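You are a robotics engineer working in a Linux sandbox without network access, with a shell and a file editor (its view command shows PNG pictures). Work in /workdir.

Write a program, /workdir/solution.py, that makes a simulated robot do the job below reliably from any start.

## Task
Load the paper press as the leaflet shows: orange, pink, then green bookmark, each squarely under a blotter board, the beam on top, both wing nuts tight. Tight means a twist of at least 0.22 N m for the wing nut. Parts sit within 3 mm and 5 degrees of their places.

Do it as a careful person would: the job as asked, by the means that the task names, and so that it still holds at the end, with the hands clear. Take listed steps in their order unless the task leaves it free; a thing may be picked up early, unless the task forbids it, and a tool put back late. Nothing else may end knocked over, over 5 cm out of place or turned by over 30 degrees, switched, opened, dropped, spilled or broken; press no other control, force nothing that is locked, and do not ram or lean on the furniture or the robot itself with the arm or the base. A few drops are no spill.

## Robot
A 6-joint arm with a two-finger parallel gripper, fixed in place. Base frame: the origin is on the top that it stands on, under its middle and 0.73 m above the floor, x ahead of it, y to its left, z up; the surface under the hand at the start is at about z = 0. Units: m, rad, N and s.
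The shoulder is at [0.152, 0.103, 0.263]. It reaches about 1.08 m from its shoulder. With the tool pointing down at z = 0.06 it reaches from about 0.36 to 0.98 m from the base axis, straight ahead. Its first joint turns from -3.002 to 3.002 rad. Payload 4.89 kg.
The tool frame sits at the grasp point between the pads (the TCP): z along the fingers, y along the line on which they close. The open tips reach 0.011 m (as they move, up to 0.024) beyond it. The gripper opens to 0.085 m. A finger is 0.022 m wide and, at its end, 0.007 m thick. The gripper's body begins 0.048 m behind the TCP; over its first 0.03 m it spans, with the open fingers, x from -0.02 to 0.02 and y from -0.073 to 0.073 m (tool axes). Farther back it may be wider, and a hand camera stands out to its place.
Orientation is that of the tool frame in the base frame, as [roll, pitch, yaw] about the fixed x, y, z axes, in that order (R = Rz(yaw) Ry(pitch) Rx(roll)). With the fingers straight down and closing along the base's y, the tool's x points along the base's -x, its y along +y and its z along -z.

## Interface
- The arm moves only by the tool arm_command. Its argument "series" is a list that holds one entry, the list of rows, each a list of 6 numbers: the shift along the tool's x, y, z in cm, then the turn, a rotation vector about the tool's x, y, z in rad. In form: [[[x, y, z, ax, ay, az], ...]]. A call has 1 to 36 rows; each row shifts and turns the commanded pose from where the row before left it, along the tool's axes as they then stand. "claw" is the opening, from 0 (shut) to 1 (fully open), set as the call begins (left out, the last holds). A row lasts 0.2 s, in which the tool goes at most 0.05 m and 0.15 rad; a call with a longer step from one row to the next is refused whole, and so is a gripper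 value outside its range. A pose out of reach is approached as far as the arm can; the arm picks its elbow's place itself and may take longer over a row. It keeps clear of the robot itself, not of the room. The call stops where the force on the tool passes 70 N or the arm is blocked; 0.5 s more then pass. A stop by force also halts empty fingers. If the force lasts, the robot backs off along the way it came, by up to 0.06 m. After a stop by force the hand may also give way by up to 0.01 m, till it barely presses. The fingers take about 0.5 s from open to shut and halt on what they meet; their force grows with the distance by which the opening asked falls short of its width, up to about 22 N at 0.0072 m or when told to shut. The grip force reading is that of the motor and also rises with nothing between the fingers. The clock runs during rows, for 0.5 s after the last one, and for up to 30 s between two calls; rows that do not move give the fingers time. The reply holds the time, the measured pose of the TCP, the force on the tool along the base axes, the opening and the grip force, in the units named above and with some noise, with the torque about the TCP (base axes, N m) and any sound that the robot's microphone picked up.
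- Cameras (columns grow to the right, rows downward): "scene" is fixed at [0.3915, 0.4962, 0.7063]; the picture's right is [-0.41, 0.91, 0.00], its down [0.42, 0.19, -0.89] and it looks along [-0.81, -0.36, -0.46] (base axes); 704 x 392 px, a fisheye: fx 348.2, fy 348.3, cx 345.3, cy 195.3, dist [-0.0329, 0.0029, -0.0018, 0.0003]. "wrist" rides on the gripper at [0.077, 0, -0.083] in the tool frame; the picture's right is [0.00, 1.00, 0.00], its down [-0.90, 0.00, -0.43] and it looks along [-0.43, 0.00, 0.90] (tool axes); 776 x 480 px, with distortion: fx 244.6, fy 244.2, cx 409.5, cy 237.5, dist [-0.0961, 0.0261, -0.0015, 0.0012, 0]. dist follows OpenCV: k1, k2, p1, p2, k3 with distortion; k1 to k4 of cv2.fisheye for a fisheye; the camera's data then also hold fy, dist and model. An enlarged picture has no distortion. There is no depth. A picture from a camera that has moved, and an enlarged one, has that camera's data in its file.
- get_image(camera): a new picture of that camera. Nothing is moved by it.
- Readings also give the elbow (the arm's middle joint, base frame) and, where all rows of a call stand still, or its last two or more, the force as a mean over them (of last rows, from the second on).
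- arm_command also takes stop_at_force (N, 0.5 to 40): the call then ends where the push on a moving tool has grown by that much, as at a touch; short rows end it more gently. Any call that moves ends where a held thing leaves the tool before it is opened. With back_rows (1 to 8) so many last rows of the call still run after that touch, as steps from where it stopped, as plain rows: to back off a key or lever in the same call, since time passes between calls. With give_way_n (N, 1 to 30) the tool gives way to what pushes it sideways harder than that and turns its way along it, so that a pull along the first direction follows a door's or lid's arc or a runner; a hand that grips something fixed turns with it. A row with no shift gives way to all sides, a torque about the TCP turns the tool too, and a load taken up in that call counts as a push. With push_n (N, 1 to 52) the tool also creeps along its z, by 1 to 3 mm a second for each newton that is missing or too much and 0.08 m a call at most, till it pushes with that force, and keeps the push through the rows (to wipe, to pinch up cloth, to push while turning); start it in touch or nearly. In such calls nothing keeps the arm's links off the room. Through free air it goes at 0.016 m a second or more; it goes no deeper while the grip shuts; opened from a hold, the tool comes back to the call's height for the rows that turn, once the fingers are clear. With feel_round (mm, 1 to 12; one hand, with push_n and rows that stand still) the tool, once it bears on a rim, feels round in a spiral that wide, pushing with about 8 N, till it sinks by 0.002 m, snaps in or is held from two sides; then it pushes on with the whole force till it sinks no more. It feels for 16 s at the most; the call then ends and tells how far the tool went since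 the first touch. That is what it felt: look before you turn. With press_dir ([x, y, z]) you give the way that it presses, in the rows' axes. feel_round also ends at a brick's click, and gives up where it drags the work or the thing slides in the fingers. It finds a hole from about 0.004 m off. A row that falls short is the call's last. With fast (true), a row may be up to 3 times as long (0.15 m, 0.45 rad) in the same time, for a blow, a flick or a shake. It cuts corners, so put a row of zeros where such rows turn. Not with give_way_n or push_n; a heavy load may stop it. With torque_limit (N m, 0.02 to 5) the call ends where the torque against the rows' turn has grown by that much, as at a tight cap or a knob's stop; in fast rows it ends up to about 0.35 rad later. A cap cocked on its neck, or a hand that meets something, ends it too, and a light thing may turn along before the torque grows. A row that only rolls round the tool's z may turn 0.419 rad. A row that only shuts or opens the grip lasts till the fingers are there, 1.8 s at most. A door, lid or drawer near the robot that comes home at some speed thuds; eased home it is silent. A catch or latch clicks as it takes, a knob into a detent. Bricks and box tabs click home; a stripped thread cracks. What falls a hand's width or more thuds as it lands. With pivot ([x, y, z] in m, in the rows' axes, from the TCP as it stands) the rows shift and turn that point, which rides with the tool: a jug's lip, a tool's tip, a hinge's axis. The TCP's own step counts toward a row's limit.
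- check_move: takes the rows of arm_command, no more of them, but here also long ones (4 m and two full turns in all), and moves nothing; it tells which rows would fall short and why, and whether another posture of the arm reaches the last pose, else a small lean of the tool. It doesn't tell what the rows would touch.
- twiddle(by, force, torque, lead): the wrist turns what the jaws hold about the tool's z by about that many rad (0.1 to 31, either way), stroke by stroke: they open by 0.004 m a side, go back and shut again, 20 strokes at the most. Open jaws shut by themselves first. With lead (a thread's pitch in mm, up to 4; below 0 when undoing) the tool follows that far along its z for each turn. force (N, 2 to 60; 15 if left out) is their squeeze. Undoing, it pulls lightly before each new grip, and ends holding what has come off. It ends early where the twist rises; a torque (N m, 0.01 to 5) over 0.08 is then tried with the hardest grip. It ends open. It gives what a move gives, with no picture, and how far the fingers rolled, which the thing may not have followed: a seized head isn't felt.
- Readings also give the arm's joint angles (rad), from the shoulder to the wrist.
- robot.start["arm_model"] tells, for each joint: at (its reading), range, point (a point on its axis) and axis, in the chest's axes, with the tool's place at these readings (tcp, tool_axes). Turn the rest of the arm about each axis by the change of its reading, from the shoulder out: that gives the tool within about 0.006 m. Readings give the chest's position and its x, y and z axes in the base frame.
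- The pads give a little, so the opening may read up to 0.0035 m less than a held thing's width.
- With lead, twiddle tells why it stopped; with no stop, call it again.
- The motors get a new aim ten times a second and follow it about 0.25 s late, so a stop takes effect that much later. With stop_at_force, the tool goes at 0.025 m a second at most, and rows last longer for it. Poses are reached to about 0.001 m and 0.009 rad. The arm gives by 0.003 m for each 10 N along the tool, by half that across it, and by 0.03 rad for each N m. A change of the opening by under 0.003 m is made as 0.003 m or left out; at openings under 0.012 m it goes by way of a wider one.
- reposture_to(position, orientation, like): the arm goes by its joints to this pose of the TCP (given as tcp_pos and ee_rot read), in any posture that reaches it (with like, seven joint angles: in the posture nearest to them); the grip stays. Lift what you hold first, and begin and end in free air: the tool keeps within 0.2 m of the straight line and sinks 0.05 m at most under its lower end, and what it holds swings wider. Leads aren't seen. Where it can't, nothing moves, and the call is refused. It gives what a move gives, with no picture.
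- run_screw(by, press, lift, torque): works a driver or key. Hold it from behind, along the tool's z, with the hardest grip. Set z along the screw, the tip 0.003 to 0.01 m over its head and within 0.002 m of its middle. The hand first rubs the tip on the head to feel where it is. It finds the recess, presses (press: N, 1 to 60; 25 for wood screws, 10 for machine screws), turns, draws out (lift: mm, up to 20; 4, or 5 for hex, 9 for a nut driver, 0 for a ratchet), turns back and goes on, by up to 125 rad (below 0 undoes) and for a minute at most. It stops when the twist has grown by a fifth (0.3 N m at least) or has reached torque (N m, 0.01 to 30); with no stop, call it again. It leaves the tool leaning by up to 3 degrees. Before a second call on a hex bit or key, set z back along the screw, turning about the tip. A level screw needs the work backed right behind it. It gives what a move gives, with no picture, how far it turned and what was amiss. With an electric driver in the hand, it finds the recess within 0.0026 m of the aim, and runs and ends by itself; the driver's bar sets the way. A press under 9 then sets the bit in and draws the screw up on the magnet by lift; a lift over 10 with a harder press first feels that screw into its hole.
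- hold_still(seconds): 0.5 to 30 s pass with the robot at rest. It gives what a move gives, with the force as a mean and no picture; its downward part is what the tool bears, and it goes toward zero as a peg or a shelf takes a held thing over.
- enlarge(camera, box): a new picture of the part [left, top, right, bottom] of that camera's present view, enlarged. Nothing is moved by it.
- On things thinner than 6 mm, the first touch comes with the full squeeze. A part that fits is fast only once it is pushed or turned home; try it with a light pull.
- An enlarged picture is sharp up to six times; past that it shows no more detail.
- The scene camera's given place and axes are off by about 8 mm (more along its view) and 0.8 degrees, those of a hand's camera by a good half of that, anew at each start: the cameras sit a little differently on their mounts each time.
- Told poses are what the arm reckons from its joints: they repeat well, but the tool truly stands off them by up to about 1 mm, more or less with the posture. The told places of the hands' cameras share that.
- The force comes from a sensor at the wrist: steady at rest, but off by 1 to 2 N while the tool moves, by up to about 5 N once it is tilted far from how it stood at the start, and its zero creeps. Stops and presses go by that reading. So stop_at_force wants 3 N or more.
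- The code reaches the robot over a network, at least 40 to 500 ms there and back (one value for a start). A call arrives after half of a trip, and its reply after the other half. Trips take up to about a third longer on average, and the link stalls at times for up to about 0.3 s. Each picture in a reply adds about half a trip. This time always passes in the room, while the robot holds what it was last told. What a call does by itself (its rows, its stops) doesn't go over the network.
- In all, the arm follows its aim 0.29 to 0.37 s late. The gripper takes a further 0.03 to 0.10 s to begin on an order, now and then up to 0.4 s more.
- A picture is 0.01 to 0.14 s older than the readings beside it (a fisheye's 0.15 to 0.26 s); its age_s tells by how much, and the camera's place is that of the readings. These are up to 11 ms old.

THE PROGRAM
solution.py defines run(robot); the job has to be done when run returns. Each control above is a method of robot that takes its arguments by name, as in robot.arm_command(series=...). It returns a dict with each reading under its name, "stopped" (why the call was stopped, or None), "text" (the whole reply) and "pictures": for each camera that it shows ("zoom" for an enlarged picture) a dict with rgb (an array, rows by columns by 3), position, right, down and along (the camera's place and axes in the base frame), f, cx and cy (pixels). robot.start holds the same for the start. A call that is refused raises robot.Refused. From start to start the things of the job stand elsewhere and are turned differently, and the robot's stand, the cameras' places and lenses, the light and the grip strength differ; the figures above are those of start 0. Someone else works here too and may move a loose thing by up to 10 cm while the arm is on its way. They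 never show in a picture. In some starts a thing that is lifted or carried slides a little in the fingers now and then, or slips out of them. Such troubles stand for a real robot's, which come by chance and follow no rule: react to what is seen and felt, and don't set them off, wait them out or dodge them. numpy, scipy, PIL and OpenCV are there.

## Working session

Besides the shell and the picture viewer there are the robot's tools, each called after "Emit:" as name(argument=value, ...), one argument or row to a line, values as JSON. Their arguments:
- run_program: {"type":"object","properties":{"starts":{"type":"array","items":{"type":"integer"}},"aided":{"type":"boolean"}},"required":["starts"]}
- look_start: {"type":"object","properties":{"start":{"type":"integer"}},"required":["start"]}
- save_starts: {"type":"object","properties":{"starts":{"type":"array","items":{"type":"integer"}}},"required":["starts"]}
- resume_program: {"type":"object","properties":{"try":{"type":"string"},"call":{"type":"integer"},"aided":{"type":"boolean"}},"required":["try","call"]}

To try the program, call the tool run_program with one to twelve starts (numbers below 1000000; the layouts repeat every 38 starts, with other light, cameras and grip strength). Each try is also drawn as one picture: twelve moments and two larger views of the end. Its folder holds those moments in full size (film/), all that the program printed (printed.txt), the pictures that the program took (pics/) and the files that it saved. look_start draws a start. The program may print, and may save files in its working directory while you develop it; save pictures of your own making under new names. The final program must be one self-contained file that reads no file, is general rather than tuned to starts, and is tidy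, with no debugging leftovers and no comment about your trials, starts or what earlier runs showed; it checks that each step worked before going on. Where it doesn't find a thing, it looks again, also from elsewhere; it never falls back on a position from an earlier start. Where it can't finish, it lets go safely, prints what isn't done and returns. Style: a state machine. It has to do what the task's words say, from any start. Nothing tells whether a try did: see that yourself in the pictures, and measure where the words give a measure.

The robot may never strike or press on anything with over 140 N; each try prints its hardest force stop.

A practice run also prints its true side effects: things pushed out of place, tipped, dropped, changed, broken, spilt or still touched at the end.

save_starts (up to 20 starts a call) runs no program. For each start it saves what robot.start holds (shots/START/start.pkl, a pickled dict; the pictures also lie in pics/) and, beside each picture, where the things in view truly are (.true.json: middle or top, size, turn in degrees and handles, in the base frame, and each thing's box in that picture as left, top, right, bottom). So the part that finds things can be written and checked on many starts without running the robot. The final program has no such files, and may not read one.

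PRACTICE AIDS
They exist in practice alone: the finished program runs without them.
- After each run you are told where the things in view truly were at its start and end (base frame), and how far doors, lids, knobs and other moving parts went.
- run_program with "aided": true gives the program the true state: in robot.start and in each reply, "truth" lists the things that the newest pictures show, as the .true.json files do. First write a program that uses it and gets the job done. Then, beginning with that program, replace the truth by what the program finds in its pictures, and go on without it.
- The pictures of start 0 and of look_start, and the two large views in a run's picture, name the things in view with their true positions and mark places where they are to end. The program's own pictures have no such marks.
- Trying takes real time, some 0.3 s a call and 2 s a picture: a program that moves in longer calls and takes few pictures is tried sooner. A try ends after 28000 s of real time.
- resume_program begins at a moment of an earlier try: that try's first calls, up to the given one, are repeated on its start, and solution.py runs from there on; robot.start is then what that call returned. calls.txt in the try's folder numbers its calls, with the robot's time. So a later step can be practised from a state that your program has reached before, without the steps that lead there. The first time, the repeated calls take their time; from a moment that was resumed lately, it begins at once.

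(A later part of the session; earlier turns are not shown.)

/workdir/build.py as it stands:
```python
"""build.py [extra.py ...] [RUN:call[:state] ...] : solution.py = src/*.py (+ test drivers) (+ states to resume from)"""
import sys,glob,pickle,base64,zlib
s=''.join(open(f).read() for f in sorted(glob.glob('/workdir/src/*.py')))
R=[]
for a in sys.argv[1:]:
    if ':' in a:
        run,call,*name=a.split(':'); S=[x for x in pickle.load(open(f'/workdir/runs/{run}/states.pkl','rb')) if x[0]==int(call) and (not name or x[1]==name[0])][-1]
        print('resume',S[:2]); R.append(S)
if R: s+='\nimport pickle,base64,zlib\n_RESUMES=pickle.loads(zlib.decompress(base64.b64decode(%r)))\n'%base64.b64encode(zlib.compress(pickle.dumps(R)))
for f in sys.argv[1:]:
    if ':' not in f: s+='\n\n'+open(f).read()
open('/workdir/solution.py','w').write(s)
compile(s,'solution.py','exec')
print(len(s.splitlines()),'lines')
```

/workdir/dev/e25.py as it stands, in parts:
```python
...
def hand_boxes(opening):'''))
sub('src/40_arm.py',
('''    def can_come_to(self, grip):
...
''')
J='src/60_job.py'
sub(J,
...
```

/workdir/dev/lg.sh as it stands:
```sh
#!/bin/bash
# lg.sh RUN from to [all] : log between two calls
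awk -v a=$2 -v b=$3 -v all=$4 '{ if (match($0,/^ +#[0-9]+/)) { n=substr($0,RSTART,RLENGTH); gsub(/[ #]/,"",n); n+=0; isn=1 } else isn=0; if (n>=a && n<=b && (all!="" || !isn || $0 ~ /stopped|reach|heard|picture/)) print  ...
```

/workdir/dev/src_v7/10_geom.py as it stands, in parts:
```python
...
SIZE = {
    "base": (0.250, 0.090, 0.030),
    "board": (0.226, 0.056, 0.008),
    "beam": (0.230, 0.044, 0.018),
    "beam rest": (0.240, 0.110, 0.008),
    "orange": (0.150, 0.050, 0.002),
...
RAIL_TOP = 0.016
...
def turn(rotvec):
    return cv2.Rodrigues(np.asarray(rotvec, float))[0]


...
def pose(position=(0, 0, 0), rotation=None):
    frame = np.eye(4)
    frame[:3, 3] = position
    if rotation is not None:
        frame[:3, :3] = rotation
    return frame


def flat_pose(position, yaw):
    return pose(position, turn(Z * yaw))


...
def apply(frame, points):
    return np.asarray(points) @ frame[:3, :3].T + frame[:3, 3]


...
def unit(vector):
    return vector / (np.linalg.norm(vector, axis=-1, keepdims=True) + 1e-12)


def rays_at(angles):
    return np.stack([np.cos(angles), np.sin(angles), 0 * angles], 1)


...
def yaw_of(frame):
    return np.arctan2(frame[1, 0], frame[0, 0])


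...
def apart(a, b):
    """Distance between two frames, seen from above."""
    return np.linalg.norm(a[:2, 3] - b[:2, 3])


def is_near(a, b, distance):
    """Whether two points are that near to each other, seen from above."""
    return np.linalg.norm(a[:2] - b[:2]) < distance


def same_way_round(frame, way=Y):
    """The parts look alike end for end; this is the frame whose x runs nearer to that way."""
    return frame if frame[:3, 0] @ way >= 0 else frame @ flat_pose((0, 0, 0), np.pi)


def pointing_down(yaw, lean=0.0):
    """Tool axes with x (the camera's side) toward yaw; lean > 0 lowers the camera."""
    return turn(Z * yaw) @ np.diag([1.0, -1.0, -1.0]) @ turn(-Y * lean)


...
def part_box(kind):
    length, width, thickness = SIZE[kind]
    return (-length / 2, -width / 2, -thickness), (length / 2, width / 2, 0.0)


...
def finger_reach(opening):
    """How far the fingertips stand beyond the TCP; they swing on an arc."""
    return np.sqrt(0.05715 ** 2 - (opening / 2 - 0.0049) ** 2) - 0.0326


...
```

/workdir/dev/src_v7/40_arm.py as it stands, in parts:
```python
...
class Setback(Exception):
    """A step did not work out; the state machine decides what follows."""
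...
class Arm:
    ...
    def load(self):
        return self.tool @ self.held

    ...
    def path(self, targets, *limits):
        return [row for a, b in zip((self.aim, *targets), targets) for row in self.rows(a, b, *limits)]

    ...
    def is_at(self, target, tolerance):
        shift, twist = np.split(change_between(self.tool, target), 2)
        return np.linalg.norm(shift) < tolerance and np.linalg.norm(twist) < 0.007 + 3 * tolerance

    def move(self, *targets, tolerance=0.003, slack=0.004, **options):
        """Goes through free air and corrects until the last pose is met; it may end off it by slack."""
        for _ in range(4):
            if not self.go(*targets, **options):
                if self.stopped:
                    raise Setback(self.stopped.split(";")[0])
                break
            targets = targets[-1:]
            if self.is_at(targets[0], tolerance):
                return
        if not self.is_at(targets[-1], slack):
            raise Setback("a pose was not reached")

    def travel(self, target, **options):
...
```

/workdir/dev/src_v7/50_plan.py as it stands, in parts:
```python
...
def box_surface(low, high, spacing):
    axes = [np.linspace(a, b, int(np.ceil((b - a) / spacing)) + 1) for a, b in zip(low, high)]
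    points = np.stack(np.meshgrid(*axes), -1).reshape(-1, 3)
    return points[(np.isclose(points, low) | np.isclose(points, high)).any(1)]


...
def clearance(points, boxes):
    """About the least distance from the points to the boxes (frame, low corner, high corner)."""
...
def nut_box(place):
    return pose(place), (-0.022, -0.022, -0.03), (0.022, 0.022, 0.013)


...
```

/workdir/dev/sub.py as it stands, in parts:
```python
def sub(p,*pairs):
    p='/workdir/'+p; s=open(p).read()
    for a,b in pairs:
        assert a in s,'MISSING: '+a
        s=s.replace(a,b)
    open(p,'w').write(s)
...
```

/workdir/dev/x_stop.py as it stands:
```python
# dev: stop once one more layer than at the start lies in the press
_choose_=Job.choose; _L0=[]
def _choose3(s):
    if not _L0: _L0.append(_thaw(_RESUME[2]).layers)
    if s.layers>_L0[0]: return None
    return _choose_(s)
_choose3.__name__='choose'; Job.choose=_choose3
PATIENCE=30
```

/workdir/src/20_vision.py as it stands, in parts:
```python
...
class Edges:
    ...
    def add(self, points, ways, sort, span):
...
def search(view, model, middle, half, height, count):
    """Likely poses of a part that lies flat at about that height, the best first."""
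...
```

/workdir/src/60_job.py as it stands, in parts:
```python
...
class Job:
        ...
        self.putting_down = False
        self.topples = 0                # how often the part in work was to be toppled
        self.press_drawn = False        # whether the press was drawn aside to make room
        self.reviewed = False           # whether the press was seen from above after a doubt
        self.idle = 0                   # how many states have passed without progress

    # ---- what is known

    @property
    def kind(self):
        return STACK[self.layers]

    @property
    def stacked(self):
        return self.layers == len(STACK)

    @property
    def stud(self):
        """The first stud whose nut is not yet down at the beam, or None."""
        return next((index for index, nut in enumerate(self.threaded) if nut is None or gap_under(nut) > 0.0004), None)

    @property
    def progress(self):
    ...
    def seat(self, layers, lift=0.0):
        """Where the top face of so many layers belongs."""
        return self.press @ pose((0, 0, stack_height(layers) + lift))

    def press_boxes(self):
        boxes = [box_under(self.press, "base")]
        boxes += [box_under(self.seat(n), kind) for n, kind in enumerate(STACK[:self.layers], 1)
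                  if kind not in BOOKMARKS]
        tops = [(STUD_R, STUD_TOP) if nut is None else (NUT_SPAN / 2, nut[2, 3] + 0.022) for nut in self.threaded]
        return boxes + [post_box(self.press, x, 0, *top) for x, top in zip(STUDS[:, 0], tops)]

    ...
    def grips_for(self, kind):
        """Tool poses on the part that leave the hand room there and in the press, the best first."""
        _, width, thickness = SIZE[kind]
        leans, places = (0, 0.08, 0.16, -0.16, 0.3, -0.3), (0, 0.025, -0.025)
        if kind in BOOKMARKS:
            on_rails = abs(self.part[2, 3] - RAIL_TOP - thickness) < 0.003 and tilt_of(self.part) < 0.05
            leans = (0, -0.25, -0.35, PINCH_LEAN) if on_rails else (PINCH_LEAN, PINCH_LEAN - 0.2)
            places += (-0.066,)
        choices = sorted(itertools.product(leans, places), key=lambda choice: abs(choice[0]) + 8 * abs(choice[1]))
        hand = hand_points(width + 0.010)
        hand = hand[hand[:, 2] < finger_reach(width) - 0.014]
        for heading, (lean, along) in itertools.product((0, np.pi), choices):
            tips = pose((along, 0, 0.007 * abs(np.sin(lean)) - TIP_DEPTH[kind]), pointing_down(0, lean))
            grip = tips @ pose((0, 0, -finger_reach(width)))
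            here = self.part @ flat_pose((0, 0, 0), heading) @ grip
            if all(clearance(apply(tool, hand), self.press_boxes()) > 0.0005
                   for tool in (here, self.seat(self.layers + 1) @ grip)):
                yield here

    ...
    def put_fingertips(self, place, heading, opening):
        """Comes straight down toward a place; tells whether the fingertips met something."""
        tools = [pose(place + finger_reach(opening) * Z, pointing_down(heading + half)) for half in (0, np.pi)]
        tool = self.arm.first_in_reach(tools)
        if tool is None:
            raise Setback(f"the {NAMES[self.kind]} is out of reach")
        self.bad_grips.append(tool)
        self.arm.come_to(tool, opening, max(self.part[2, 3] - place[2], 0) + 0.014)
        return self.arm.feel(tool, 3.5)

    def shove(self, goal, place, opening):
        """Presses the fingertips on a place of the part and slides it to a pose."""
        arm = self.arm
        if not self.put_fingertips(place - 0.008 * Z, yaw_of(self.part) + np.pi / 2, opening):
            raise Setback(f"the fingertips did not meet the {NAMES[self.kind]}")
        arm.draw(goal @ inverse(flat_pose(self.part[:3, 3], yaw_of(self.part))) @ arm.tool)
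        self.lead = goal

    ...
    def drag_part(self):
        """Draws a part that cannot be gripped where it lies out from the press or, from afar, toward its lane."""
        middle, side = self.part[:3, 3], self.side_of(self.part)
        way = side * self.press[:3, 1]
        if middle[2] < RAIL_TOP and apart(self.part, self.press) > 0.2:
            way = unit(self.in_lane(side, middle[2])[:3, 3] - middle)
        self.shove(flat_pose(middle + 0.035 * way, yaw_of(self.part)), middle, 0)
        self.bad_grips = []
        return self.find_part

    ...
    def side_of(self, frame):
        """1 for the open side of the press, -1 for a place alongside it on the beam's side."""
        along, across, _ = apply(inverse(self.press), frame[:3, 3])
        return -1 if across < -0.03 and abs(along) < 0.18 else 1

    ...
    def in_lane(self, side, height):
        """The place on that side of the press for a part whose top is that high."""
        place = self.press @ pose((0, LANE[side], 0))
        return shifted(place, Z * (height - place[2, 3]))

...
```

```bash
cd /workdir && dev/lg.sh 062_start295 274 279 a | cut -c1-170 | grep "#"; python - <<'E'
import json,glob
f=sorted(glob.glob('shots/*/pics/*wrist*.true.json'))
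seen=set()
for p in f:
    d=json.load(open(p)); 
    L=d if isinstance(d,list) else d.get('things',d)
    for x in (L if isinstance(L,list) else L.values()):
        k=(x.get('name'),str(x.get('size')))
        if 'rest' in k[0] and k not in seen: seen.add(k); print(x)
E
python - <<'E'
import re,glob,collections
C=collections.Counter()
for f in sorted(glob.glob('/workdir/runs/0[56]*/log.txt')):
    if not re.search(r'0(5[0-9]|60)_',f): continue
    st=None
    for l in open(f):
        if l.startswith('== STATE'): st=l.split()[2]
        m=re.search(r'F\[\s*([-\d.]+)\s+([-\d.]+)\s+([-\d.]+)\s*\]',l)
        if m:
            F=sum(float(v)**2 for v in m.groups())**.5
            if F>8 and 'stopped' not in l:
                C[st,int(F//4)*4]+=1
                if st not in('tighten','screw_down','lay_part','start_nut'): print(f.split('/')[3],st,l.strip()[:110])
print(sorted(C.items()))
E
```

```text
 #275 t406.2 (138.3 -289.0 118.3|-0.2 0.3 -168.8) w0.0 g16.1 F[ 0.  -0.5  0.8] Tz0.000 q6 -1.96 
 #276 t408.1 (117.1 -287.9 40.1|-0.2 -0.2 -168.7) w0.0 g16.3 F[ 0.1 -0.6  0.4] Tz0.010 q6 -2.05 
 #277 t409.9 (116.2 -288.6 25.7|0.0 -0.1 -168.7) w0.0 g9.9 F[ 0.7 -0.8  5.4] Tz0.000 q6 -2.05 stopped in row 6: FORCE
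 #278 t414.9 (119.1 -322.8 25.6|-0.2 -0.2 -168.7) w0.0 g9.7 F[ 0.1 -1.2  3.3] Tz-0.030 q6 -2.01 
 #279 t416.3 (119.4 -322.5 54.8|-0.2 -0.2 -168.7) w0.0 g15.6 F[ 0.  -0.7 -0.2] Tz-0.040 q6 -2.00 
{'name': 'bookmark rest', 'centre': [0.302, -0.271, 0.008], 'size': [0.15, 0.24, 0.016], 'yaw': -78.0, 'tilt': 0, 'foot_top_z': [0.0, 0.016], 'box': [337, -13, 478, 92]}
{'name': 'beam rest', 'centre': [0.386, -0.514, 0.008], 'size': [0.24, 0.11, 0.016], 'yaw': -85.0, 'tilt': 0, 'foot_top_z': [0.0, 0.016], 'box': [80, -24, 314, 112]}
{'name': 'blotter rest', 'centre': [0.303, -0.824, 0.008], 'size': [0.2, 0.24, 0.016], 'yaw': -93.0, 'tilt': 0, 'foot_top_z': [0.0, 0.016], 'box': [233, 263, 348, 345]}
060_start280 take_part #244 t470.3 (142.3 -782.7 31.3|0.2 0.2 88.7) w0.0 g13.2 F[ 1.7  2.2 13. ] Tz-0.030 q6 -0.04 mean force: [1.18,
[(('lay_part', 8), 3), (('screw_down', 8), 2), (('take_part', 12), 1)]
```

```bash
cd /workdir && for f in $(grep -l "STATE drag_part" runs/*/log.txt); do echo "## $f"; grep -E "^> shove|< inspect \(|STATE drag_part|^> inspect " $f | grep -B2 -A3 "STATE drag_part" | cut -c1-110 | head -14; done | head -120
```

```text
## runs/033_start0/log.txt
> inspect board (140.5 -777.5 11.8|-6.5 -6.2 88.0)
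  < inspect (140.5 -777.6 11.8|-6.5 -6.2 88.0)  (0.2s)
== STATE drag_part at call 211
> inspect board (95.5 -776.2 11.8|-6.5 -6.2 88.0)
  < inspect (100.9 -776.4 7.4|0.1 0.0 88.1)  (0.3s)
> inspect pink (382.4 -253.8 21.0|0.0 0.0 101.9)
## runs/033_start11/log.txt
> inspect green (211.8 -165.0 18.8|0.0 0.0 84.8)
  < inspect (211.8 -165.3 17.2|0.0 0.0 84.8)  (0.2s)
== STATE drag_part at call 209
> inspect green (211.8 -165.3 17.2|0.0 0.0 84.8)
  < inspect (211.7 -165.2 17.4|0.0 0.0 84.8)  (0.1s)
== STATE drag_part at call 234
> inspect green (211.7 -165.2 17.4|0.0 0.0 84.8)
  < inspect (211.8 -165.1 17.4|0.0 0.0 84.8)  (0.1s)
== STATE drag_part at call 259
> inspect green (211.8 -165.1 17.4|0.0 0.0 84.8)
  < inspect (211.6 -165.1 17.3|0.0 0.0 84.8)  (0.1s)
== STATE drag_part at call 284
> inspect green (211.6 -165.1 17.3|0.0 0.0 84.8)
  < inspect (211.7 -165.1 17.3|0.0 0.0 84.8)  (0.1s)
## runs/035_start12/log.txt
> inspect green (243.5 -420.9 59.5|18.9 -12.8 87.6)
  < inspect (242.9 -431.1 52.2|0.0 0.0 89.8)  (4.7s)
== STATE drag_part at call 489
> inspect green (197.9 -431.4 52.2|0.0 0.0 89.8)
> inspect green (184.6 -476.9 -2.8|0.0 0.0 90.0)
> inspect green (183.9 -480.1 -0.8|0.0 0.0 89.7)
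--
> inspect green (179.2 -431.9 17.0|-30.1 -30.0 86.4)
  < inspect (179.4 -431.9 16.9|-30.1 -30.0 86.5)  (0.1s)
== STATE drag_part at call 573
> inspect green (134.4 -432.0 16.9|-30.1 -30.0 86.5)
> inspect green (185.3 -478.6 -3.5|0.0 0.0 89.7)
> inspect green (185.1 -480.7 -4.5|0.0 0.0 89.8)
## runs/035_start28/log.txt
> inspect orange (140.7 -579.9 12.0|0.0 0.0 89.9)
  < inspect (143.5 -545.0 1.2|0.0 0.0 89.0)  (1.8s)
== STATE drag_part at call 188
> inspect orange (98.5 -545.0 1.2|0.0 0.0 89.0)
  < inspect (106.7 -545.9 1.1|0.0 0.0 89.2)  (2.1s)
> inspect board (316.0 -852.0 23.4|0.0 0.0 97.2)
## runs/035_start4/log.txt
> inspect beam (346.4 -599.8 18.0|0.0 0.0 89.4)
  < inspect (338.2 -600.5 27.8|-15.7 -16.2 87.8)  (0.2s)
== STATE drag_part at call 271
> inspect beam (293.2 -599.5 27.8|-15.7 -16.2 87.8)
  < inspect (308.0 -600.6 21.9|-3.8 -4.1 89.5)  (3.2s)
== STATE drag_part at call 286
> inspect beam (353.0 -600.9 21.9|-3.8 -4.1 89.5)
  < inspect (352.0 -601.2 21.5|-13.1 -12.2 88.7)  (0.2s)
== STATE drag_part at call 295
> inspect beam (307.0 -600.7 21.5|-13.1 -12.2 88.7)
  < inspect (312.4 -601.5 17.6|4.4 4.4 88.9)  (0.2s)
== STATE drag_part at call 304
> inspect beam (357.4 -601.8 17.6|4.4 4.4 88.9)
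  < inspect (353.2 -603.1 16.8|4.4 4.4 89.3)  (0.2s)
## runs/036_start0/log.txt
> inspect orange (177.2 -549.3 12.0|0.0 0.0 94.0)
  < inspect (177.6 -549.7 1.5|0.0 0.0 94.1)  (0.1s)
== STATE drag_part at call 69
> shove (142.7 -551.3 1.5|0.0 0.0 94.1) [ 178. -550.    1.] 0
> inspect orange (142.7 -551.3 1.5|0.0 0.0 94.1)
  < inspect (147.8 -552.7 1.8|0.0 0.0 94.2)  (0.1s)
== STATE drag_part at call 79
> shove (112.8 -554.3 1.8|0.0 0.0 94.2) [ 148. -553.    2.] 0
> inspect orange (112.8 -554.3 1.8|0.0 0.0 94.2)
  < inspect (116.0 -554.5 1.8|0.0 0.0 94.3)  (0.1s)
## runs/036_start11/log.txt
> inspect orange (170.5 -473.7 2.0|0.0 0.0 -89.5)
  < inspect (178.6 -444.8 1.2|0.0 0.0 91.1)  (6.0s)
== STATE drag_part at call 81
> shove (143.6 -445.2 1.2|0.0 0.0 91.1) [ 179. -445.    1.] 0
> inspect orange (143.6 -445.2 1.2|0.0 0.0 91.1)
  < inspect (152.1 -446.9 1.5|0.0 0.0 91.1)  (2.6s)
== STATE drag_part at call 96
> shove (117.1 -447.3 1.5|0.0 0.0 91.1) [ 152. -447.    1.] 0
> inspect orange (117.1 -447.3 1.5|0.0 0.0 91.1)
> inspect orange (125.4 -448.4 2.8|0.0 0.0 91.2)
--
> inspect board (178.0 -436.9 12.0|0.0 0.0 92.6)
  < inspect (173.2 -438.5 7.1|0.4 0.5 90.8)  (0.6s)
== STATE drag_part at call 296
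## runs/036_start12/log.txt
> inspect pink (170.6 -430.2 0.1|-9.6 -10.7 89.1)
  < inspect (174.1 -429.2 1.9|-0.2 0.4 89.9)  (0.4s)
== STATE drag_part at call 160
> shove (139.1 -429.2 1.9|0.0 0.0 89.9) [ 174. -429.    2.] 0
> inspect pink (139.1 -429.2 1.9|0.0 0.0 89.9)
  < inspect (144.7 -429.3 2.3|0.0 0.0 90.0)  (0.1s)
== STATE drag_part at call 170
> shove (109.7 -429.3 2.3|0.0 0.0 90.0) [ 145. -429.    2.] 0
> inspect pink (109.7 -429.3 2.3|0.0 0.0 90.0)
  < inspect (115.6 -429.4 1.9|0.0 0.0 93.6)  (0.1s)
## runs/036_start15/log.txt
> inspect orange (169.7 -531.9 12.0|0.0 0.0 89.5)
  < inspect (169.5 -531.9 1.9|0.0 0.0 90.1)  (0.1s)
== STATE drag_part at call 49
> shove (134.5 -532.0 1.9|0.0 0.0 90.1) [ 170. -532.    2.] 0
> inspect orange (134.5 -532.0 1.9|0.0 0.0 90.1)
  < inspect (141.3 -533.0 1.8|-0.2 -0.3 90.2)  (0.5s)
== STATE drag_part at call 59
> shove (106.3 -533.1 1.8|0.0 0.0 90.2) [ 141. -533.    2.] 0
> inspect orange (106.3 -533.1 1.8|0.0 0.0 90.2)
  < inspect (110.7 -534.1 1.5|0.0 0.0 90.3)  (0.1s)
--
> inspect board (185.5 -537.9 12.0|0.0 0.0 93.8)
  < inspect (161.8 -531.3 7.8|0.0 0.0 89.0)  (7.8s)
== STATE drag_part at call 138
## runs/036_start2/log.txt
> inspect board (245.1 -529.6 39.8|0.0 0.0 90.1)
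  < inspect (166.1 -522.3 7.4|0.0 0.0 89.6)  (24.0s)
== STATE drag_part at call 116
> shove (131.1 -522.4 7.4|0.0 0.0 89.6) [ 166. -522.    7.] 0
> inspect board (131.1 -522.4 7.4|0.0 0.0 89.6)
  < inspect (132.5 -521.4 7.2|0.0 0.0 89.5)  (0.6s)
## runs/036_start26/log.txt
> inspect board (140.9 -576.5 7.3|-0.3 -0.0 93.6)
  < inspect (141.7 -576.4 7.4|-0.3 -0.0 93.4)  (0.6s)
```

```bash
cd /workdir && python - <<'E'
import sys; sys.path.insert(0,'dev')
from sub import *
sub('src/60_job.py',('''        """Draws a part that cannot be gripped where it lies out from the press or, from afar, toward its lane."""
        middle, side = self.part[:3, 3], self.side_of(self.part)
        way = side * self.press[:3, 1]
        if middle[2] < RAIL_TOP and apart(self.part, self.press) > 0.2:
            way = unit(self.in_lane(side, middle[2])[:3, 3] - middle)
        self.shove(flat_pose(middle + 0.035 * way, yaw_of(self.part)), middle, 0)
''','''        """Draws a part that cannot be gripped where it lies out from the press, or into more room on the table."""
        middle, side = self.part[:3, 3], self.side_of(self.part)
        way, lane = 0.035 * side * self.press[:3, 1], self.in_lane(side, middle[2])[:3, 3]
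        if self.on_table:
            points = apply(self.part, box_surface(*part_box(self.kind), 0.01))
            boxes = self.press_boxes() + self.rests + [nut_box(place) for place in self.brass]
            way = max(0.035 * rays_at(np.arange(16) * np.pi / 8), key=lambda way: (
                min(clearance(points + way, boxes), 0.025) - 0.1 * np.linalg.norm(middle + way - lane)))
        self.shove(flat_pose(middle + way, yaw_of(self.part)), middle, 0)
'''),
('''    @property
    def rests(self):''','''    @property
    def on_table(self):
        """Whether the part in work lies on the bare table."""
        return self.part[2, 3] < SIZE[self.kind][2] + 0.005

    @property
    def rests(self):'''),
('''        hand = hand[hand[:, 2] < finger_reach(width) - 0.014]
''','''        hand = hand[hand[:, 2] < finger_reach(width) - 0.014]
        boxes = self.press_boxes() + (self.rests if self.on_table else [])
'''),
('''            if all(clearance(apply(tool, hand), self.press_boxes()) > 0.0005
                   for tool in (here, self.seat(self.layers + 1) @ grip)):''','''            if all(clearance(apply(tool, hand), boxes) > 0.0005 for tool in (here, self.seat(self.layers + 1) @ grip)):'''))
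sub('src/40_arm.py',('''            if self.is_at(targets[0], tolerance):
                return
''','''            if self.is_at(targets[0], tolerance):
                return
            if np.linalg.norm(self.force) > 10:
                raise Setback("the hand met something on its way")
'''))
E
awk 'length>120{print FILENAME": "FNR}' src/*.py; python build.py 060_start295:220:take_part dev/trace.py dev/x_stop.py
```

```text
resume (220, 'take_part')
2151 lines
```

Emit:
resume_program(
  try="060_start295",
  call=220,
  aided=true,
)

```text
start 295: the program ran to its end; ended at 404 s after 55 calls; force stops 0; side effects: none; picture: runs/063_start295/film.png
truly, at the start (base frame, m): press base middle [0.243, -0.551, 0.046], turned -89.0 degrees; orange bookmark middle [0.312, -0.277, 0.017], turned -98.0 degrees; blotter board middle [0.222, -0.815, 0.02], turned -94.0 degrees; pink bookmark middle [0.393, -0.288, 0.017], turned -98.0 degrees; blotter board middle [0.304, -0.82, 0.02], turned -94.0 degrees; green bookmark middle [0.231, -0.265, 0.017], turned -98.0 degrees; blotter board middle [0.386, -0.826, 0.02], turned -94.0 degrees; press beam middle [0.415, -0.53, 0.017], turned -90.0 degrees; wing nut middle [0.346, -0.528, 0.017], turned -158.0 degrees; wing nut middle [0.124, -0.731, 0.009], turned 89.0 degrees; beam rest middle [0.385, -0.53, 0.008], turned -90.0 degrees; bookmark rest middle [0.312, -0.277, 0.008], turned -98.0 degrees; press leaflet middle [0.558, -0.53, 0.133], turned -91.0 degrees
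truly, at the end (base frame, m): press base middle [0.243, -0.551, 0.046], turned -89.0 degrees; blotter board middle [0.243, -0.552, 0.036], turned -89.0 degrees; blotter board middle [0.243, -0.551, 0.046], turned -89.0 degrees; green bookmark middle [0.155, -0.281, 0.001], turned -86.0 degrees; blotter board middle [0.386, -0.826, 0.02], turned -94.0 degrees; press beam middle [0.415, -0.53, 0.017], turned -90.0 degrees; bookmark rest middle [0.313, -0.276, 0.008], turned -98.0 degrees; beam rest middle [0.385, -0.53, 0.008], turned -90.0 degrees; press leaflet middle [0.558, -0.53, 0.133], turned -91.0 degrees; shirt basket middle [0.31, 0.05, 0.043], turned 0.0 degrees
Setback: the green bookmark is out of reach
Setback: the fingers did not get the green bookmark
Setback: the fingers came down on something at the green bookmark
Setback: the green bookmark is out of reach
Setback: the fingers did not get the green bookmark
Not done: lay the green bookmark, lay the blotter board, lay the beam, put a wing nut on its stud, put a wing nut on its stud, tighten the wing nuts
```

```bash
cd /workdir && dev/lg.sh 063_start295 234 276 a | cut -c1-230 | grep -v "release\|recover\|picture\|find_part\|< take\|> take" | head -80
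```

```text
 #234 t350.2 (138.1 -373.7 66.1|-0.0 -0.1 177.2) w0.0 g12.6 F[-0.2 -0.4  0. ] Tz-0.020 q6 -1.67 
> inspect green (158.8 -280.7 2.0|0.0 0.0 87.0)
 #235 t354.2 (137.8 -290.6 139.2|-0.2 0.2 86.8) w66.5 g0.0 F[ 0.5 -1.2  0.5] Tz-0.030 q6 -0.14 
 #237 t355.5 (158.2 -292.4 140.1|-0.1 0.3 86.9) w66.5 g0.1 F[-0.3 -0.6  0.3] Tz-0.020 q6 -0.07 
 < inspect (154.8 -280.9 1.1|-0.2 0.5 93.0)  (0.4s)
== STATE take_part at call 238
 #240 t358.3 (160.0 -374.8 113.7|23.0 -21.7 91.0) w60.5 g0.0 F[-0.2 -1.   1.9] Tz-0.020 q6 -0.10 
 #241 t359.9 (158.9 -364.6 33.2|23.0 -21.7 91.0) w60.5 g0.1 F[-0.3 -1.4  2.1] Tz-0.020 q6 -0.10 
 #242 t361.7 (159.7 -358.5 21.7|22.9 -21.8 91.0) w60.5 g0.2 F[-0.9 -1.   2.8] Tz-0.050 q6 -0.10 stopped in row 6: FORCE
 #243 t363.3 (159.6 -359.6 23.8|22.8 -21.7 91.0) w48.0 g2.8 F[ 0.  -1.4  9.1] Tz-0.020 q6 -0.10
 ! take_part SETBACK the fingers did not get the green bookmark
 #244 t365.3 (159.6 -359.7 23.7|23.0 -21.7 91.0) w60.0 g0.1 F[-0.7 -0.9  1.7] Tz-0.060 q6 -0.10
 #245 t366.7 (159.6 -358.7 61.4|22.9 -21.6 91.0) w60.0 g0.0 F[-0.1 -1.3  0.9] Tz-0.020 q6 -0.10 
> inspect green (154.8 -280.9 1.1|-0.2 0.5 93.0)
 #246 t368.9 (136.5 -295.4 140.5|0.2 -0.3 93.1) w66.0 g0.0 F[ 0.1 -0.9  0.3] Tz-0.010 q6 -0.26 
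 #248 t370.2 (155.1 -292.7 140.0|-0.1 0.1 93.1) w66.0 g0.0 F[-0.2 -0.4  0.3] Tz-0.010 q6 -0.19 
 < inspect (155.9 -280.5 1.5|0.0 0.0 93.8)  (0.1s)
== STATE take_part at call 249
 #251 t373.0 (162.0 -385.8 108.3|32.9 -30.6 89.8) w60.0 g0.0 F[-0.7 -1.4  2.3] Tz-0.040 q6 -0.08 
 #252 t374.8 (162.0 -370.1 30.1|32.9 -30.6 89.8) w60.0 g0.1 F[-0.6 -0.9  2.4] Tz-0.070 q6 -0.08 
 #253 t376.5 (161.4 -363.3 21.4|32.8 -30.7 89.4) w60.0 g0.5 F[-0.5 -0.9  3.9] Tz-0.030 q6 -0.08 stopped in row 6: FORCE
 ! take_part SETBACK the fingers came down on something at the green bookmark
 #254 t378.1 (161.4 -363.3 21.4|32.8 -30.7 89.4) w72.0 g0.0 F[-0.3 -1.1  2.5] Tz-0.020 q6 -0.08
 #255 t379.8 (161.3 -363.1 61.5|32.8 -30.7 89.4) w72.0 g0.1 F[-0.7 -0.9  1.8] Tz-0.090 q6 -0.08 
> inspect green (155.9 -280.5 1.5|0.0 0.0 93.8)
 #256 t382.3 (136.5 -295.8 140.1|0.2 -0.2 93.7) w66.0 g0.1 F[ 0.5 -1.1  0.4] Tz-0.030 q6 -0.26 
 #258 t383.7 (155.9 -291.9 140.1|0.3 -0.1 93.7) w66.0 g0.0 F[ 0.  -0.8  0. ] Tz-0.010 q6 -0.20 
 < inspect (155.8 -280.5 1.6|0.0 0.0 93.8)  (0.1s)
== STATE take_part at call 259
== STATE drag_part at call 259
> drag_part
> shove (123.5 -293.9 1.6|0.0 0.0 93.8) [ 156. -280.    2.] 0
> put_fingertips [ 156. -280.   -6.] 3.2084 0
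 unreachable (155.8 -280.5 16.9|0.0 0.0 -176.2) would fall short: row 5, 6 (row 5: the arm would meet the robot's body; short by 0.013 m and 0.0 rad; no clear posture reaches the last pose from here; 
 ! put_fingertips SETBACK the green bookmark is out of reach
 ! shove SETBACK the green bookmark is out of reach
 ! drag_part SETBACK the green bookmark is out of reach
 #261 t385.5 (155.9 -291.7 140.1|-0.1 0.3 93.7) w78.0 g0.0 F[-0.5 -0.6  0.2] Tz-0.020 q6 -0.20
 #262 t387.1 (156.0 -291.9 180.0|-0.1 0.3 93.7) w78.0 g0.0 F[ 0.2 -0.8 -0.4] Tz-0.020 q6 -0.20 
> inspect green (155.8 -280.5 1.6|0.0 0.0 93.8)
 #263 t388.3 (136.8 -295.3 140.6|-0.1 0.3 93.7) w66.0 g0.1 F[ 0.3 -0.8  0.2] Tz0.000 q6 -0.27 
 #265 t389.7 (156.7 -292.5 139.3|-0.1 0.3 93.7) w66.0 g0.0 F[-0.4 -1.   0.1] Tz-0.010 q6 -0.19 
 < inspect (155.8 -280.4 1.7|0.0 0.0 93.8)  (0.2s)
== STATE take_part at call 266
 #268 t392.0 (162.2 -375.7 113.6|23.5 -21.9 91.5) w60.0 g0.1 F[-0.5 -1.   2. ] Tz-0.020 q6 -0.10 
 #269 t393.6 (161.8 -363.9 33.5|23.5 -21.9 91.5) w60.0 g0.1 F[-0.4 -1.1  2.2] Tz-0.010 q6 -0.10 
 #270 t395.4 (160.1 -358.0 22.0|23.5 -21.9 91.5) w60.0 g0.3 F[-0.5 -1.4  2.9] Tz-0.030 q6 -0.10 stopped in row 6: FORCE
 #271 t397.0 (160.1 -358.8 23.9|23.4 -22.0 91.5) w48.0 g2.8 F[ 0.  -1.4  9. ] Tz-0.060 q6 -0.10
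 ! take_part SETBACK the fingers did not get the green bookmark
 #272 t399.5 (160.2 -358.9 24.1|23.4 -22.0 91.5) w60.0 g0.1 F[-0.3 -1.   1.5] Tz-0.030 q6 -0.10
 #273 t401.0 (160.4 -357.7 61.7|23.4 -22.0 91.5) w60.0 g0.0 F[-0.3 -1.1  1.2] Tz-0.020 q6 -0.10 
> give_up
 #274 t402.6 (160.4 -357.8 61.6|23.5 -22.0 91.6) w72.0 g0.0 F[-0.3 -1.2  1. ] Tz-0.010 q6 -0.10
 #275 t404.0 (160.3 -358.0 101.9|23.4 -22.0 91.5) w72.0 g0.1 F[-0.4 -0.8  1.2] Tz-0.040 q6 -0.10 
 < give_up None  (0.0s)
```

```bash
cd /workdir && python - <<'E'
import sys; sys.path.insert(0,'dev')
from sub import *
sub('src/60_job.py',('''            places += (-0.066,)
''','''            places += (-0.066 if on_rails else -0.05,)
'''),
('''        self.shove(flat_pose(middle + way, yaw_of(self.part)), middle, 0)
''','''        far = self.on_table and not is_near(middle, lane, 0.2)      # then its nearer end is easier to reach
        place = apply(same_way_round(self.part, lane - middle), (0.05 * far, 0, 0))
        self.shove(flat_pose(middle + way, yaw_of(self.part)), place, 0)
'''))
E
awk 'length>120{print FILENAME": "FNR}' src/*.py
cat > dev/x_dragfirst.py <<'E'
# dev: force one drag before the first grip on the table
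_tp=Job.take_part; _D=[]
def _tp2(s):
    if s.on_table and not _D:
        _D.append(1); s.lead=s.part; return s.drag_part
    return _tp(s)
_tp2.__name__='take_part'; Job.take_part=_tp2
E
python build.py 060_start295:220:take_part dev/trace.py dev/x_stop.py
```

```text
resume (220, 'take_part')
2153 lines
```

Emit:
resume_program(
  try="060_start295",
  call=220,
  aided=true,
)

```text
start 295: the program ran to its end; ended at 435 s after 73 calls; force stops 0; side effects: none; picture: runs/064_start295/film.png
truly, at the start (base frame, m): press base middle [0.243, -0.551, 0.046], turned -89.0 degrees; orange bookmark middle [0.312, -0.277, 0.017], turned -98.0 degrees; blotter board middle [0.222, -0.815, 0.02], turned -94.0 degrees; pink bookmark middle [0.393, -0.288, 0.017], turned -98.0 degrees; blotter board middle [0.304, -0.82, 0.02], turned -94.0 degrees; green bookmark middle [0.231, -0.265, 0.017], turned -98.0 degrees; blotter board middle [0.386, -0.826, 0.02], turned -94.0 degrees; press beam middle [0.415, -0.53, 0.017], turned -90.0 degrees; wing nut middle [0.346, -0.528, 0.017], turned -158.0 degrees; wing nut middle [0.124, -0.731, 0.009], turned 89.0 degrees; beam rest middle [0.385, -0.53, 0.008], turned -90.0 degrees; bookmark rest middle [0.312, -0.277, 0.008], turned -98.0 degrees; press leaflet middle [0.558, -0.53, 0.133], turned -91.0 degrees
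truly, at the end (base frame, m): press base middle [0.243, -0.551, 0.046], turned -89.0 degrees; blotter board middle [0.243, -0.552, 0.036], turned -89.0 degrees; blotter board middle [0.243, -0.551, 0.046], turned -89.0 degrees; green bookmark middle [0.137, -0.274, 0.001], turned -97.0 degrees; blotter board middle [0.386, -0.826, 0.02], turned -94.0 degrees; press beam middle [0.415, -0.53, 0.017], turned -90.0 degrees; wing nut middle [0.06, -0.604, 0.011], turned -180.0 degrees; wing nut middle [0.06, -0.525, 0.011], turned -179.0 degrees; bookmark rest middle [0.312, -0.277, 0.008], turned -98.0 degrees; beam rest middle [0.385, -0.53, 0.008], turned -90.0 degrees; orange t-shirt middle [0.301, 0.053, 0.036], its own corners (two of the hem, then the upper outer ends) [[0.305, -0.026, 0.005], [0.297, 0.046, 0.005], [0.399, 0.102, 0.005], [0.224, -0.002, 0.005]], the middle of its top edge [0.324, 0.137, 0.009], 21% lying open; shirt basket middle [0.31, 0.05, 0.043], turned 0.0 degrees
Setback: the green bookmark is out of reach
Setback: the fingers came down on something at the green bookmark
Setback: the green bookmark is out of reach
Not done: lay the green bookmark, lay the blotter board, lay the beam, put a wing nut on its stud, put a wing nut on its stud, tighten the wing nuts
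```

```bash
cd /workdir && python build.py 060_start295:220:take_part dev/trace.py dev/x_stop.py dev/x_dragfirst.py
```

```text
resume (220, 'take_part')
2162 lines
```

Emit:
resume_program(
  try="060_start295",
  call=220,
  aided=true,
)

```text
start 295: the program ran to its end; ended at 430 s after 69 calls; force stops 0; side effects: none; picture: runs/065_start295/film.png
truly, at the start (base frame, m): press base middle [0.243, -0.551, 0.046], turned -89.0 degrees; orange bookmark middle [0.312, -0.277, 0.017], turned -98.0 degrees; blotter board middle [0.222, -0.815, 0.02], turned -94.0 degrees; pink bookmark middle [0.393, -0.288, 0.017], turned -98.0 degrees; blotter board middle [0.304, -0.82, 0.02], turned -94.0 degrees; green bookmark middle [0.231, -0.265, 0.017], turned -98.0 degrees; blotter board middle [0.386, -0.826, 0.02], turned -94.0 degrees; press beam middle [0.415, -0.53, 0.017], turned -90.0 degrees; wing nut middle [0.346, -0.528, 0.017], turned -158.0 degrees; wing nut middle [0.124, -0.731, 0.009], turned 89.0 degrees; beam rest middle [0.385, -0.53, 0.008], turned -90.0 degrees; bookmark rest middle [0.312, -0.277, 0.008], turned -98.0 degrees; press leaflet middle [0.558, -0.53, 0.133], turned -91.0 degrees
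truly, at the end (base frame, m): press base middle [0.243, -0.551, 0.046], turned -89.0 degrees; blotter board middle [0.243, -0.552, 0.036], turned -89.0 degrees; blotter board middle [0.243, -0.551, 0.046], turned -89.0 degrees; green bookmark middle [0.156, -0.271, 0.001], turned -97.0 degrees; blotter board middle [0.386, -0.826, 0.02], turned -94.0 degrees; press beam middle [0.415, -0.53, 0.017], turned -90.0 degrees; wing nut middle [0.06, -0.604, 0.011], turned -180.0 degrees; wing nut middle [0.06, -0.525, 0.011], turned -179.0 degrees; bookmark rest middle [0.312, -0.277, 0.008], turned -98.0 degrees; beam rest middle [0.385, -0.53, 0.008], turned -90.0 degrees; orange t-shirt middle [0.301, 0.053, 0.036], its own corners (two of the hem, then the upper outer ends) [[0.305, -0.026, 0.005], [0.297, 0.046, 0.005], [0.399, 0.102, 0.005], [0.224, -0.002, 0.005]], the middle of its top edge [0.324, 0.137, 0.009], 21% lying open; shirt basket middle [0.31, 0.05, 0.043], turned 0.0 degrees
Setback: the green bookmark is out of reach
Setback: the fingers came down on something at the green bookmark
Setback: the green bookmark is out of reach
Not done: lay the green bookmark, lay the blotter board, lay the beam, put a wing nut on its stud, put a wing nut on its stud, tighten the wing nuts
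```

```bash
cd /workdir && for r in 064 065; do echo "### $r"; dev/lg.sh ${r}_start295 234 300 | cut -c1-190 | grep -v "release\|recover\|picture\|find_part\|< take\|> take\|> inspect\|> drag\|STATE take" | head -50; done
```

```text
### 064
 < inspect (163.4 -284.1 5.6|-7.4 -6.7 85.3)  (0.5s)
 #242 t361.5 (159.6 -296.8 26.9|14.1 -29.6 85.9) w60.5 g0.3 F[-0.1 -1.2  3. ] Tz0.000 q6 -0.18 stopped in row 6: FORCE
 ! take_part SETBACK the fingers came down on something at the green bookmark
 < inspect (163.5 -284.0 5.9|-7.4 -7.1 85.3)  (0.5s)
== STATE topple_part at call 248
> topple_part
> put_fingertips [ 165. -189.    1.] -0.0779 0
 unreachable (164.9 -188.9 24.3|0.0 0.0 -4.5) would fall short: row 5, 6 (row 5: the arm would meet the robot's body; short by 0.062 m and 0.0 rad; no clear posture reaches the last pose fro
 ! put_fingertips SETBACK the green bookmark is out of reach
 ! topple_part SETBACK the green bookmark is out of reach
 < inspect (163.5 -284.1 6.7|-7.7 -8.4 85.3)  (0.4s)
== STATE topple_part at call 255
> topple_part
> put_fingertips [ 150. -379.    1.] 3.0651 0
 < put_fingertips False  (0.0s)
 < inspect (150.8 -263.0 1.6|0.0 0.0 83.8)  (3.6s)
== STATE drag_part at call 271
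> shove (126.0 -287.7 1.6|0.0 0.0 83.8) [ 145. -313.    2.] 0
> put_fingertips [ 145. -313.   -6.] 3.0329 0
 #275 t408.2 (145.1 -313.5 25.8|0.2 -0.5 173.7) w0.0 g9.7 F[ 0.1 -0.3  2.6] Tz-0.010 q6 -1.62 stopped in row 6: FORCE
 < put_fingertips True  (0.0s)
 < shove None  (0.0s)
 < inspect (137.4 -273.6 1.6|0.0 0.0 83.2)  (6.5s)
> give_up
 < give_up None  (0.0s)
### 065
 < inspect (164.5 -283.9 5.6|-7.4 -6.9 84.2)  (0.5s)
== STATE drag_part at call 238
> shove (132.2 -297.3 5.6|0.0 0.0 84.4) [ 160. -334.    6.] 0
> put_fingertips [ 160. -334.   -2.] 3.0435 0
 #242 t363.2 (160.0 -334.0 31.8|-0.3 -0.3 174.5) w0.0 g10.2 F[-0.1 -0.6  1.5] Tz-0.030 q6 -1.58 stopped in row 6: FORCE
 < put_fingertips True  (0.0s)
 < shove None  (0.0s)
 < inspect (163.9 -284.4 5.5|-7.1 -6.4 84.0)  (2.6s)
 #257 t385.8 (159.3 -296.7 26.8|14.1 -29.6 84.3) w60.5 g0.0 F[ 0.3 -0.8  3.4] Tz0.000 q6 -0.15 stopped in row 6: FORCE
 ! take_part SETBACK the fingers came down on something at the green bookmark
 < inspect (163.8 -284.6 6.0|-7.5 -7.2 84.0)  (0.6s)
== STATE topple_part at call 263
> topple_part
> put_fingertips [ 167. -190.    1.] -0.1008 0
 unreachable (167.4 -189.7 24.3|0.0 0.0 -5.8) would fall short: row 5, 6 (row 5: the arm would meet the robot's body; short by 0.06 m and 0.0 rad; no clear posture reaches the last pose from
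 ! put_fingertips SETBACK the green bookmark is out of reach
 ! topple_part SETBACK the green bookmark is out of reach
 < inspect (163.8 -284.6 6.1|-7.5 -7.4 84.0)  (0.5s)
== STATE topple_part at call 270
> topple_part
> put_fingertips [ 148. -379.    1.] 3.0409 0
 < put_fingertips False  (0.0s)
 < inspect (156.3 -271.0 1.3|0.0 0.0 82.7)  (4.3s)
> give_up
 < give_up None  (0.0s)
```

```bash
cd /workdir && python - <<'E'
import sys; sys.path.insert(0,'dev')
from sub import *
sub('src/60_job.py',('''        """Comes straight down toward a place; tells whether the fingertips met something."""
        tools = [pose(place + finger_reach(opening) * Z, pointing_down(heading + half)) for half in (0, np.pi)]
''','''        """Comes down toward a place, leaning only as reach requires; tells whether the fingertips met something."""
        tools = [pose(place, turn(X * lean) @ pointing_down(heading + half)) @ pose((0, 0, -finger_reach(opening)))
                 for lean in (0, 0.2, 0.35, 0.5, -0.2, -0.35) for half in (0, np.pi)]
'''),
('''        far = self.on_table and not is_near(middle, lane, 0.2)      # then its nearer end is easier to reach
        place = apply(same_way_round(self.part, lane - middle), (0.05 * far, 0, 0))
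        self.shove(flat_pose(middle + way, yaw_of(self.part)), place, 0)
''','''        self.shove(flat_pose(middle + way, yaw_of(self.part)), middle, 0)
'''))
E
awk 'length>120{print FILENAME": "FNR}' src/*.py; sed -i 's/PATIENCE=30/PATIENCE=60/' dev/x_stop.py
python build.py 060_start295:220:take_part dev/trace.py dev/x_stop.py
```

```text
resume (220, 'take_part')
2152 lines
```

Emit:
resume_program(
  try="060_start295",
  call=220,
  aided=true,
)

```text
start 295: the program ran to its end; ended at 417 s after 50 calls; force stops 0; side effects: none; picture: runs/066_start295/film.png
truly, at the start (base frame, m): press base middle [0.243, -0.551, 0.046], turned -89.0 degrees; orange bookmark middle [0.312, -0.277, 0.017], turned -98.0 degrees; blotter board middle [0.222, -0.815, 0.02], turned -94.0 degrees; pink bookmark middle [0.393, -0.288, 0.017], turned -98.0 degrees; blotter board middle [0.304, -0.82, 0.02], turned -94.0 degrees; green bookmark middle [0.231, -0.265, 0.017], turned -98.0 degrees; blotter board middle [0.386, -0.826, 0.02], turned -94.0 degrees; press beam middle [0.415, -0.53, 0.017], turned -90.0 degrees; wing nut middle [0.346, -0.528, 0.017], turned -158.0 degrees; wing nut middle [0.124, -0.731, 0.009], turned 89.0 degrees; beam rest middle [0.385, -0.53, 0.008], turned -90.0 degrees; bookmark rest middle [0.312, -0.277, 0.008], turned -98.0 degrees; press leaflet middle [0.558, -0.53, 0.133], turned -91.0 degrees
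truly, at the end (base frame, m): press base middle [0.243, -0.551, 0.046], turned -89.0 degrees; blotter board middle [0.243, -0.552, 0.036], turned -89.0 degrees; blotter board middle [0.243, -0.551, 0.046], turned -89.0 degrees; green bookmark middle [0.242, -0.552, 0.051], turned -89.0 degrees; blotter board middle [0.386, -0.826, 0.02], turned -94.0 degrees; press beam middle [0.415, -0.53, 0.017], turned -90.0 degrees; wing nut middle [0.06, -0.604, 0.011], turned -180.0 degrees; wing nut middle [0.06, -0.525, 0.011], turned -179.0 degrees; beam rest middle [0.385, -0.53, 0.008], turned -90.0 degrees; blotter rest middle [0.304, -0.82, 0.008], turned -94.0 degrees; press leaflet middle [0.558, -0.53, 0.133], turned -91.0 degrees; bookmark rest middle [0.312, -0.277, 0.008], turned -98.0 degrees
```

```bash
cd /workdir && for r in 066; do echo "### $r"; dev/lg.sh ${r}_start295 0 400 | cut -c1-150 | grep -v "release\|recover\|picture\|find_part\|< take\|> take\|> inspect\|> drag\|STATE take" | head -60; done
```

```text
### 066
== STATE topple_part at call 220
> topple_part
> put_fingertips [ 176. -226.    1.] -0.0535 0
 unreachable (175.7 -226.3 24.3|0.0 0.0 -3.1) would fall short: row 5, 6 (row 5: the arm would meet the robot's body; short by 0.027 m and 0.0 rad; no
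 < put_fingertips False  (0.0s)
 #227 t341.0 (163.1 -257.4 24.5|11.4 0.2 -3.0) w0.0 g16.3 F[ 0.1 -0.4  1. ] Tz-0.010 q6 1.52 out of reach, approached as far as the arm can: row 6 (ro
 #234 t364.0 (151.8 -348.8 139.8|0.2 -0.4 -92.7) w66.5 g0.0 F[ 0.4 -0.4  0.2] Tz-0.040 q6 3.06 out of reach, approached as far as the arm can: row 1 (
 < inspect (162.9 -341.8 9.8|-15.1 -13.1 81.6)  (3.4s)
== STATE topple_part at call 240
> topple_part
> put_fingertips [ 144. -435.    1.] 3.0082 0
 < put_fingertips False  (0.0s)
 < inspect (153.8 -307.0 0.6|-0.8 0.3 82.0)  (0.4s)
 #256 t401.0 (148.5 -343.8 21.8|19.7 -23.1 80.4) w60.5 g0.0 F[ 0.1 -1.4  3. ] Tz0.010 q6 -0.00 stopped in row 6: FORCE
 < measure_held 0.0015 (22.9 0.7 37.5|-0.3 -27.8 0.2) (0.1s)
== STATE carry_part at call 259
> carry_part
> carry (137.9 -552.6 67.7|0.0 0.0 90.7)
 < way_clear True  (0.0s)
 < carry None  (0.0s)
 < is_outlined True  (0.0s)
 < press_is_unchanged True  (0.0s)
 < measure_held 0.0004 (23.0 0.7 37.6|-0.4 -28.0 0.2) (0.1s)
 < carry_part lay_part  (0.1s)
== STATE lay_part at call 263
> lay_part
> align 0.0080 [0 0 0] (242.9 -589.3 90.2|22.4 -21.5 88.9)
 < measure_held 0.0004 (23.0 0.6 37.7|-0.4 -27.8 0.2) (0.1s)
 < align None  (0.1s)
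 #266 t411.8 (242.7 -589.2 74.0|22.2 -21.3 89.1) w49.5 g7.1 F[-0.5 -1.   2.8] Tz-0.020 q6 0.05 stopped in row 4: FORCE
 < lay_part check_layer  (0.1s)
== STATE check_layer at call 268
> check_layer
 < check_press View (243.1 -551.5 29.7|0.0 0.0 90.7) (0.1s)
 < is_outlined True  (0.0s)
 < is_seated True  (0.3s)
 < check_layer count_layer  (0.3s)
> count_layer
 < count_layer choose  (0.0s)
```

```bash
cd /workdir && grep -E "#22[3-9] |#23[0-4] " runs/066_start295/log.txt | cut -c1-420
```

```text
      #223 t333.2 (175.7 -239.9 124.9|11.4 0.2 -3.0) w0.0 g16.4 F[-0.3 -0.7  0.5] Tz0.010 q6 1.56 
      #224 t335.0 (175.8 -235.8 49.3|11.5 0.2 -3.0) w0.0 g16.2 F[-0.1 -0.2  1.3] Tz0.000 q6 1.56 
      #225 t337.4 (175.9 -230.4 24.5|11.4 0.2 -3.0) w0.0 g16.3 F[-0.2 -0.5  1.3] Tz0.000 q6 1.56 
      #226 t339.0 (175.4 -242.6 24.3|11.5 0.2 -3.0) w0.0 g16.5 F[-0.3 -0.3  0.5] Tz-0.010 q6 1.56 
      #227 t341.0 (163.1 -257.4 24.5|11.4 0.2 -3.0) w0.0 g16.3 F[ 0.1 -0.4  1. ] Tz-0.010 q6 1.52 out of reach, approached as far as the arm can: row 6 (row 6: the arm would meet the robot's body; short by 0.003 m and 0.0 rad)
      #228 t342.4 (163.4 -245.6 63.8|11.4 0.2 -3.0) w0.0 g16.1 F[ 0.2 -0.3  0.8] Tz0.000 q6 1.52 
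      #229 t350.4 (198.5 -345.2 139.9|0.5 -0.5 -108.0) w66.5 g0.0 F[ 0.2 -0.3 -0.1] Tz0.000 q6 -2.82 
      #230 t351.9 (201.6 -351.2 140.0|-0.1 0.1 -93.3) w66.5 g0.0 F[-0.2 -0.5  0.3] Tz0.000 q6 -3.06 
      #231 picture 0
      #232 t360.1 (164.1 -349.2 139.9|-0.1 0.0 -21.1) w66.5 g0.1 F[ 0.1 -0.7 -0.2] Tz-0.020 q6 1.85 
      #233 t363.0 (151.7 -348.7 139.8|0.2 -0.4 -92.7) w66.5 g0.1 F[ 0.2 -0.5  0.1] Tz-0.020 q6 3.06 
      #234 t364.0 (151.8 -348.8 139.8|0.2 -0.4 -92.7) w66.5 g0.0 F[ 0.4 -0.4  0.2] Tz-0.040 q6 3.06 out of reach, approached as far as the arm can: row 1 (row 1: joint 6 at its end (1 is at the shoulder); short by 0.006 m and 0.017 rad)
```

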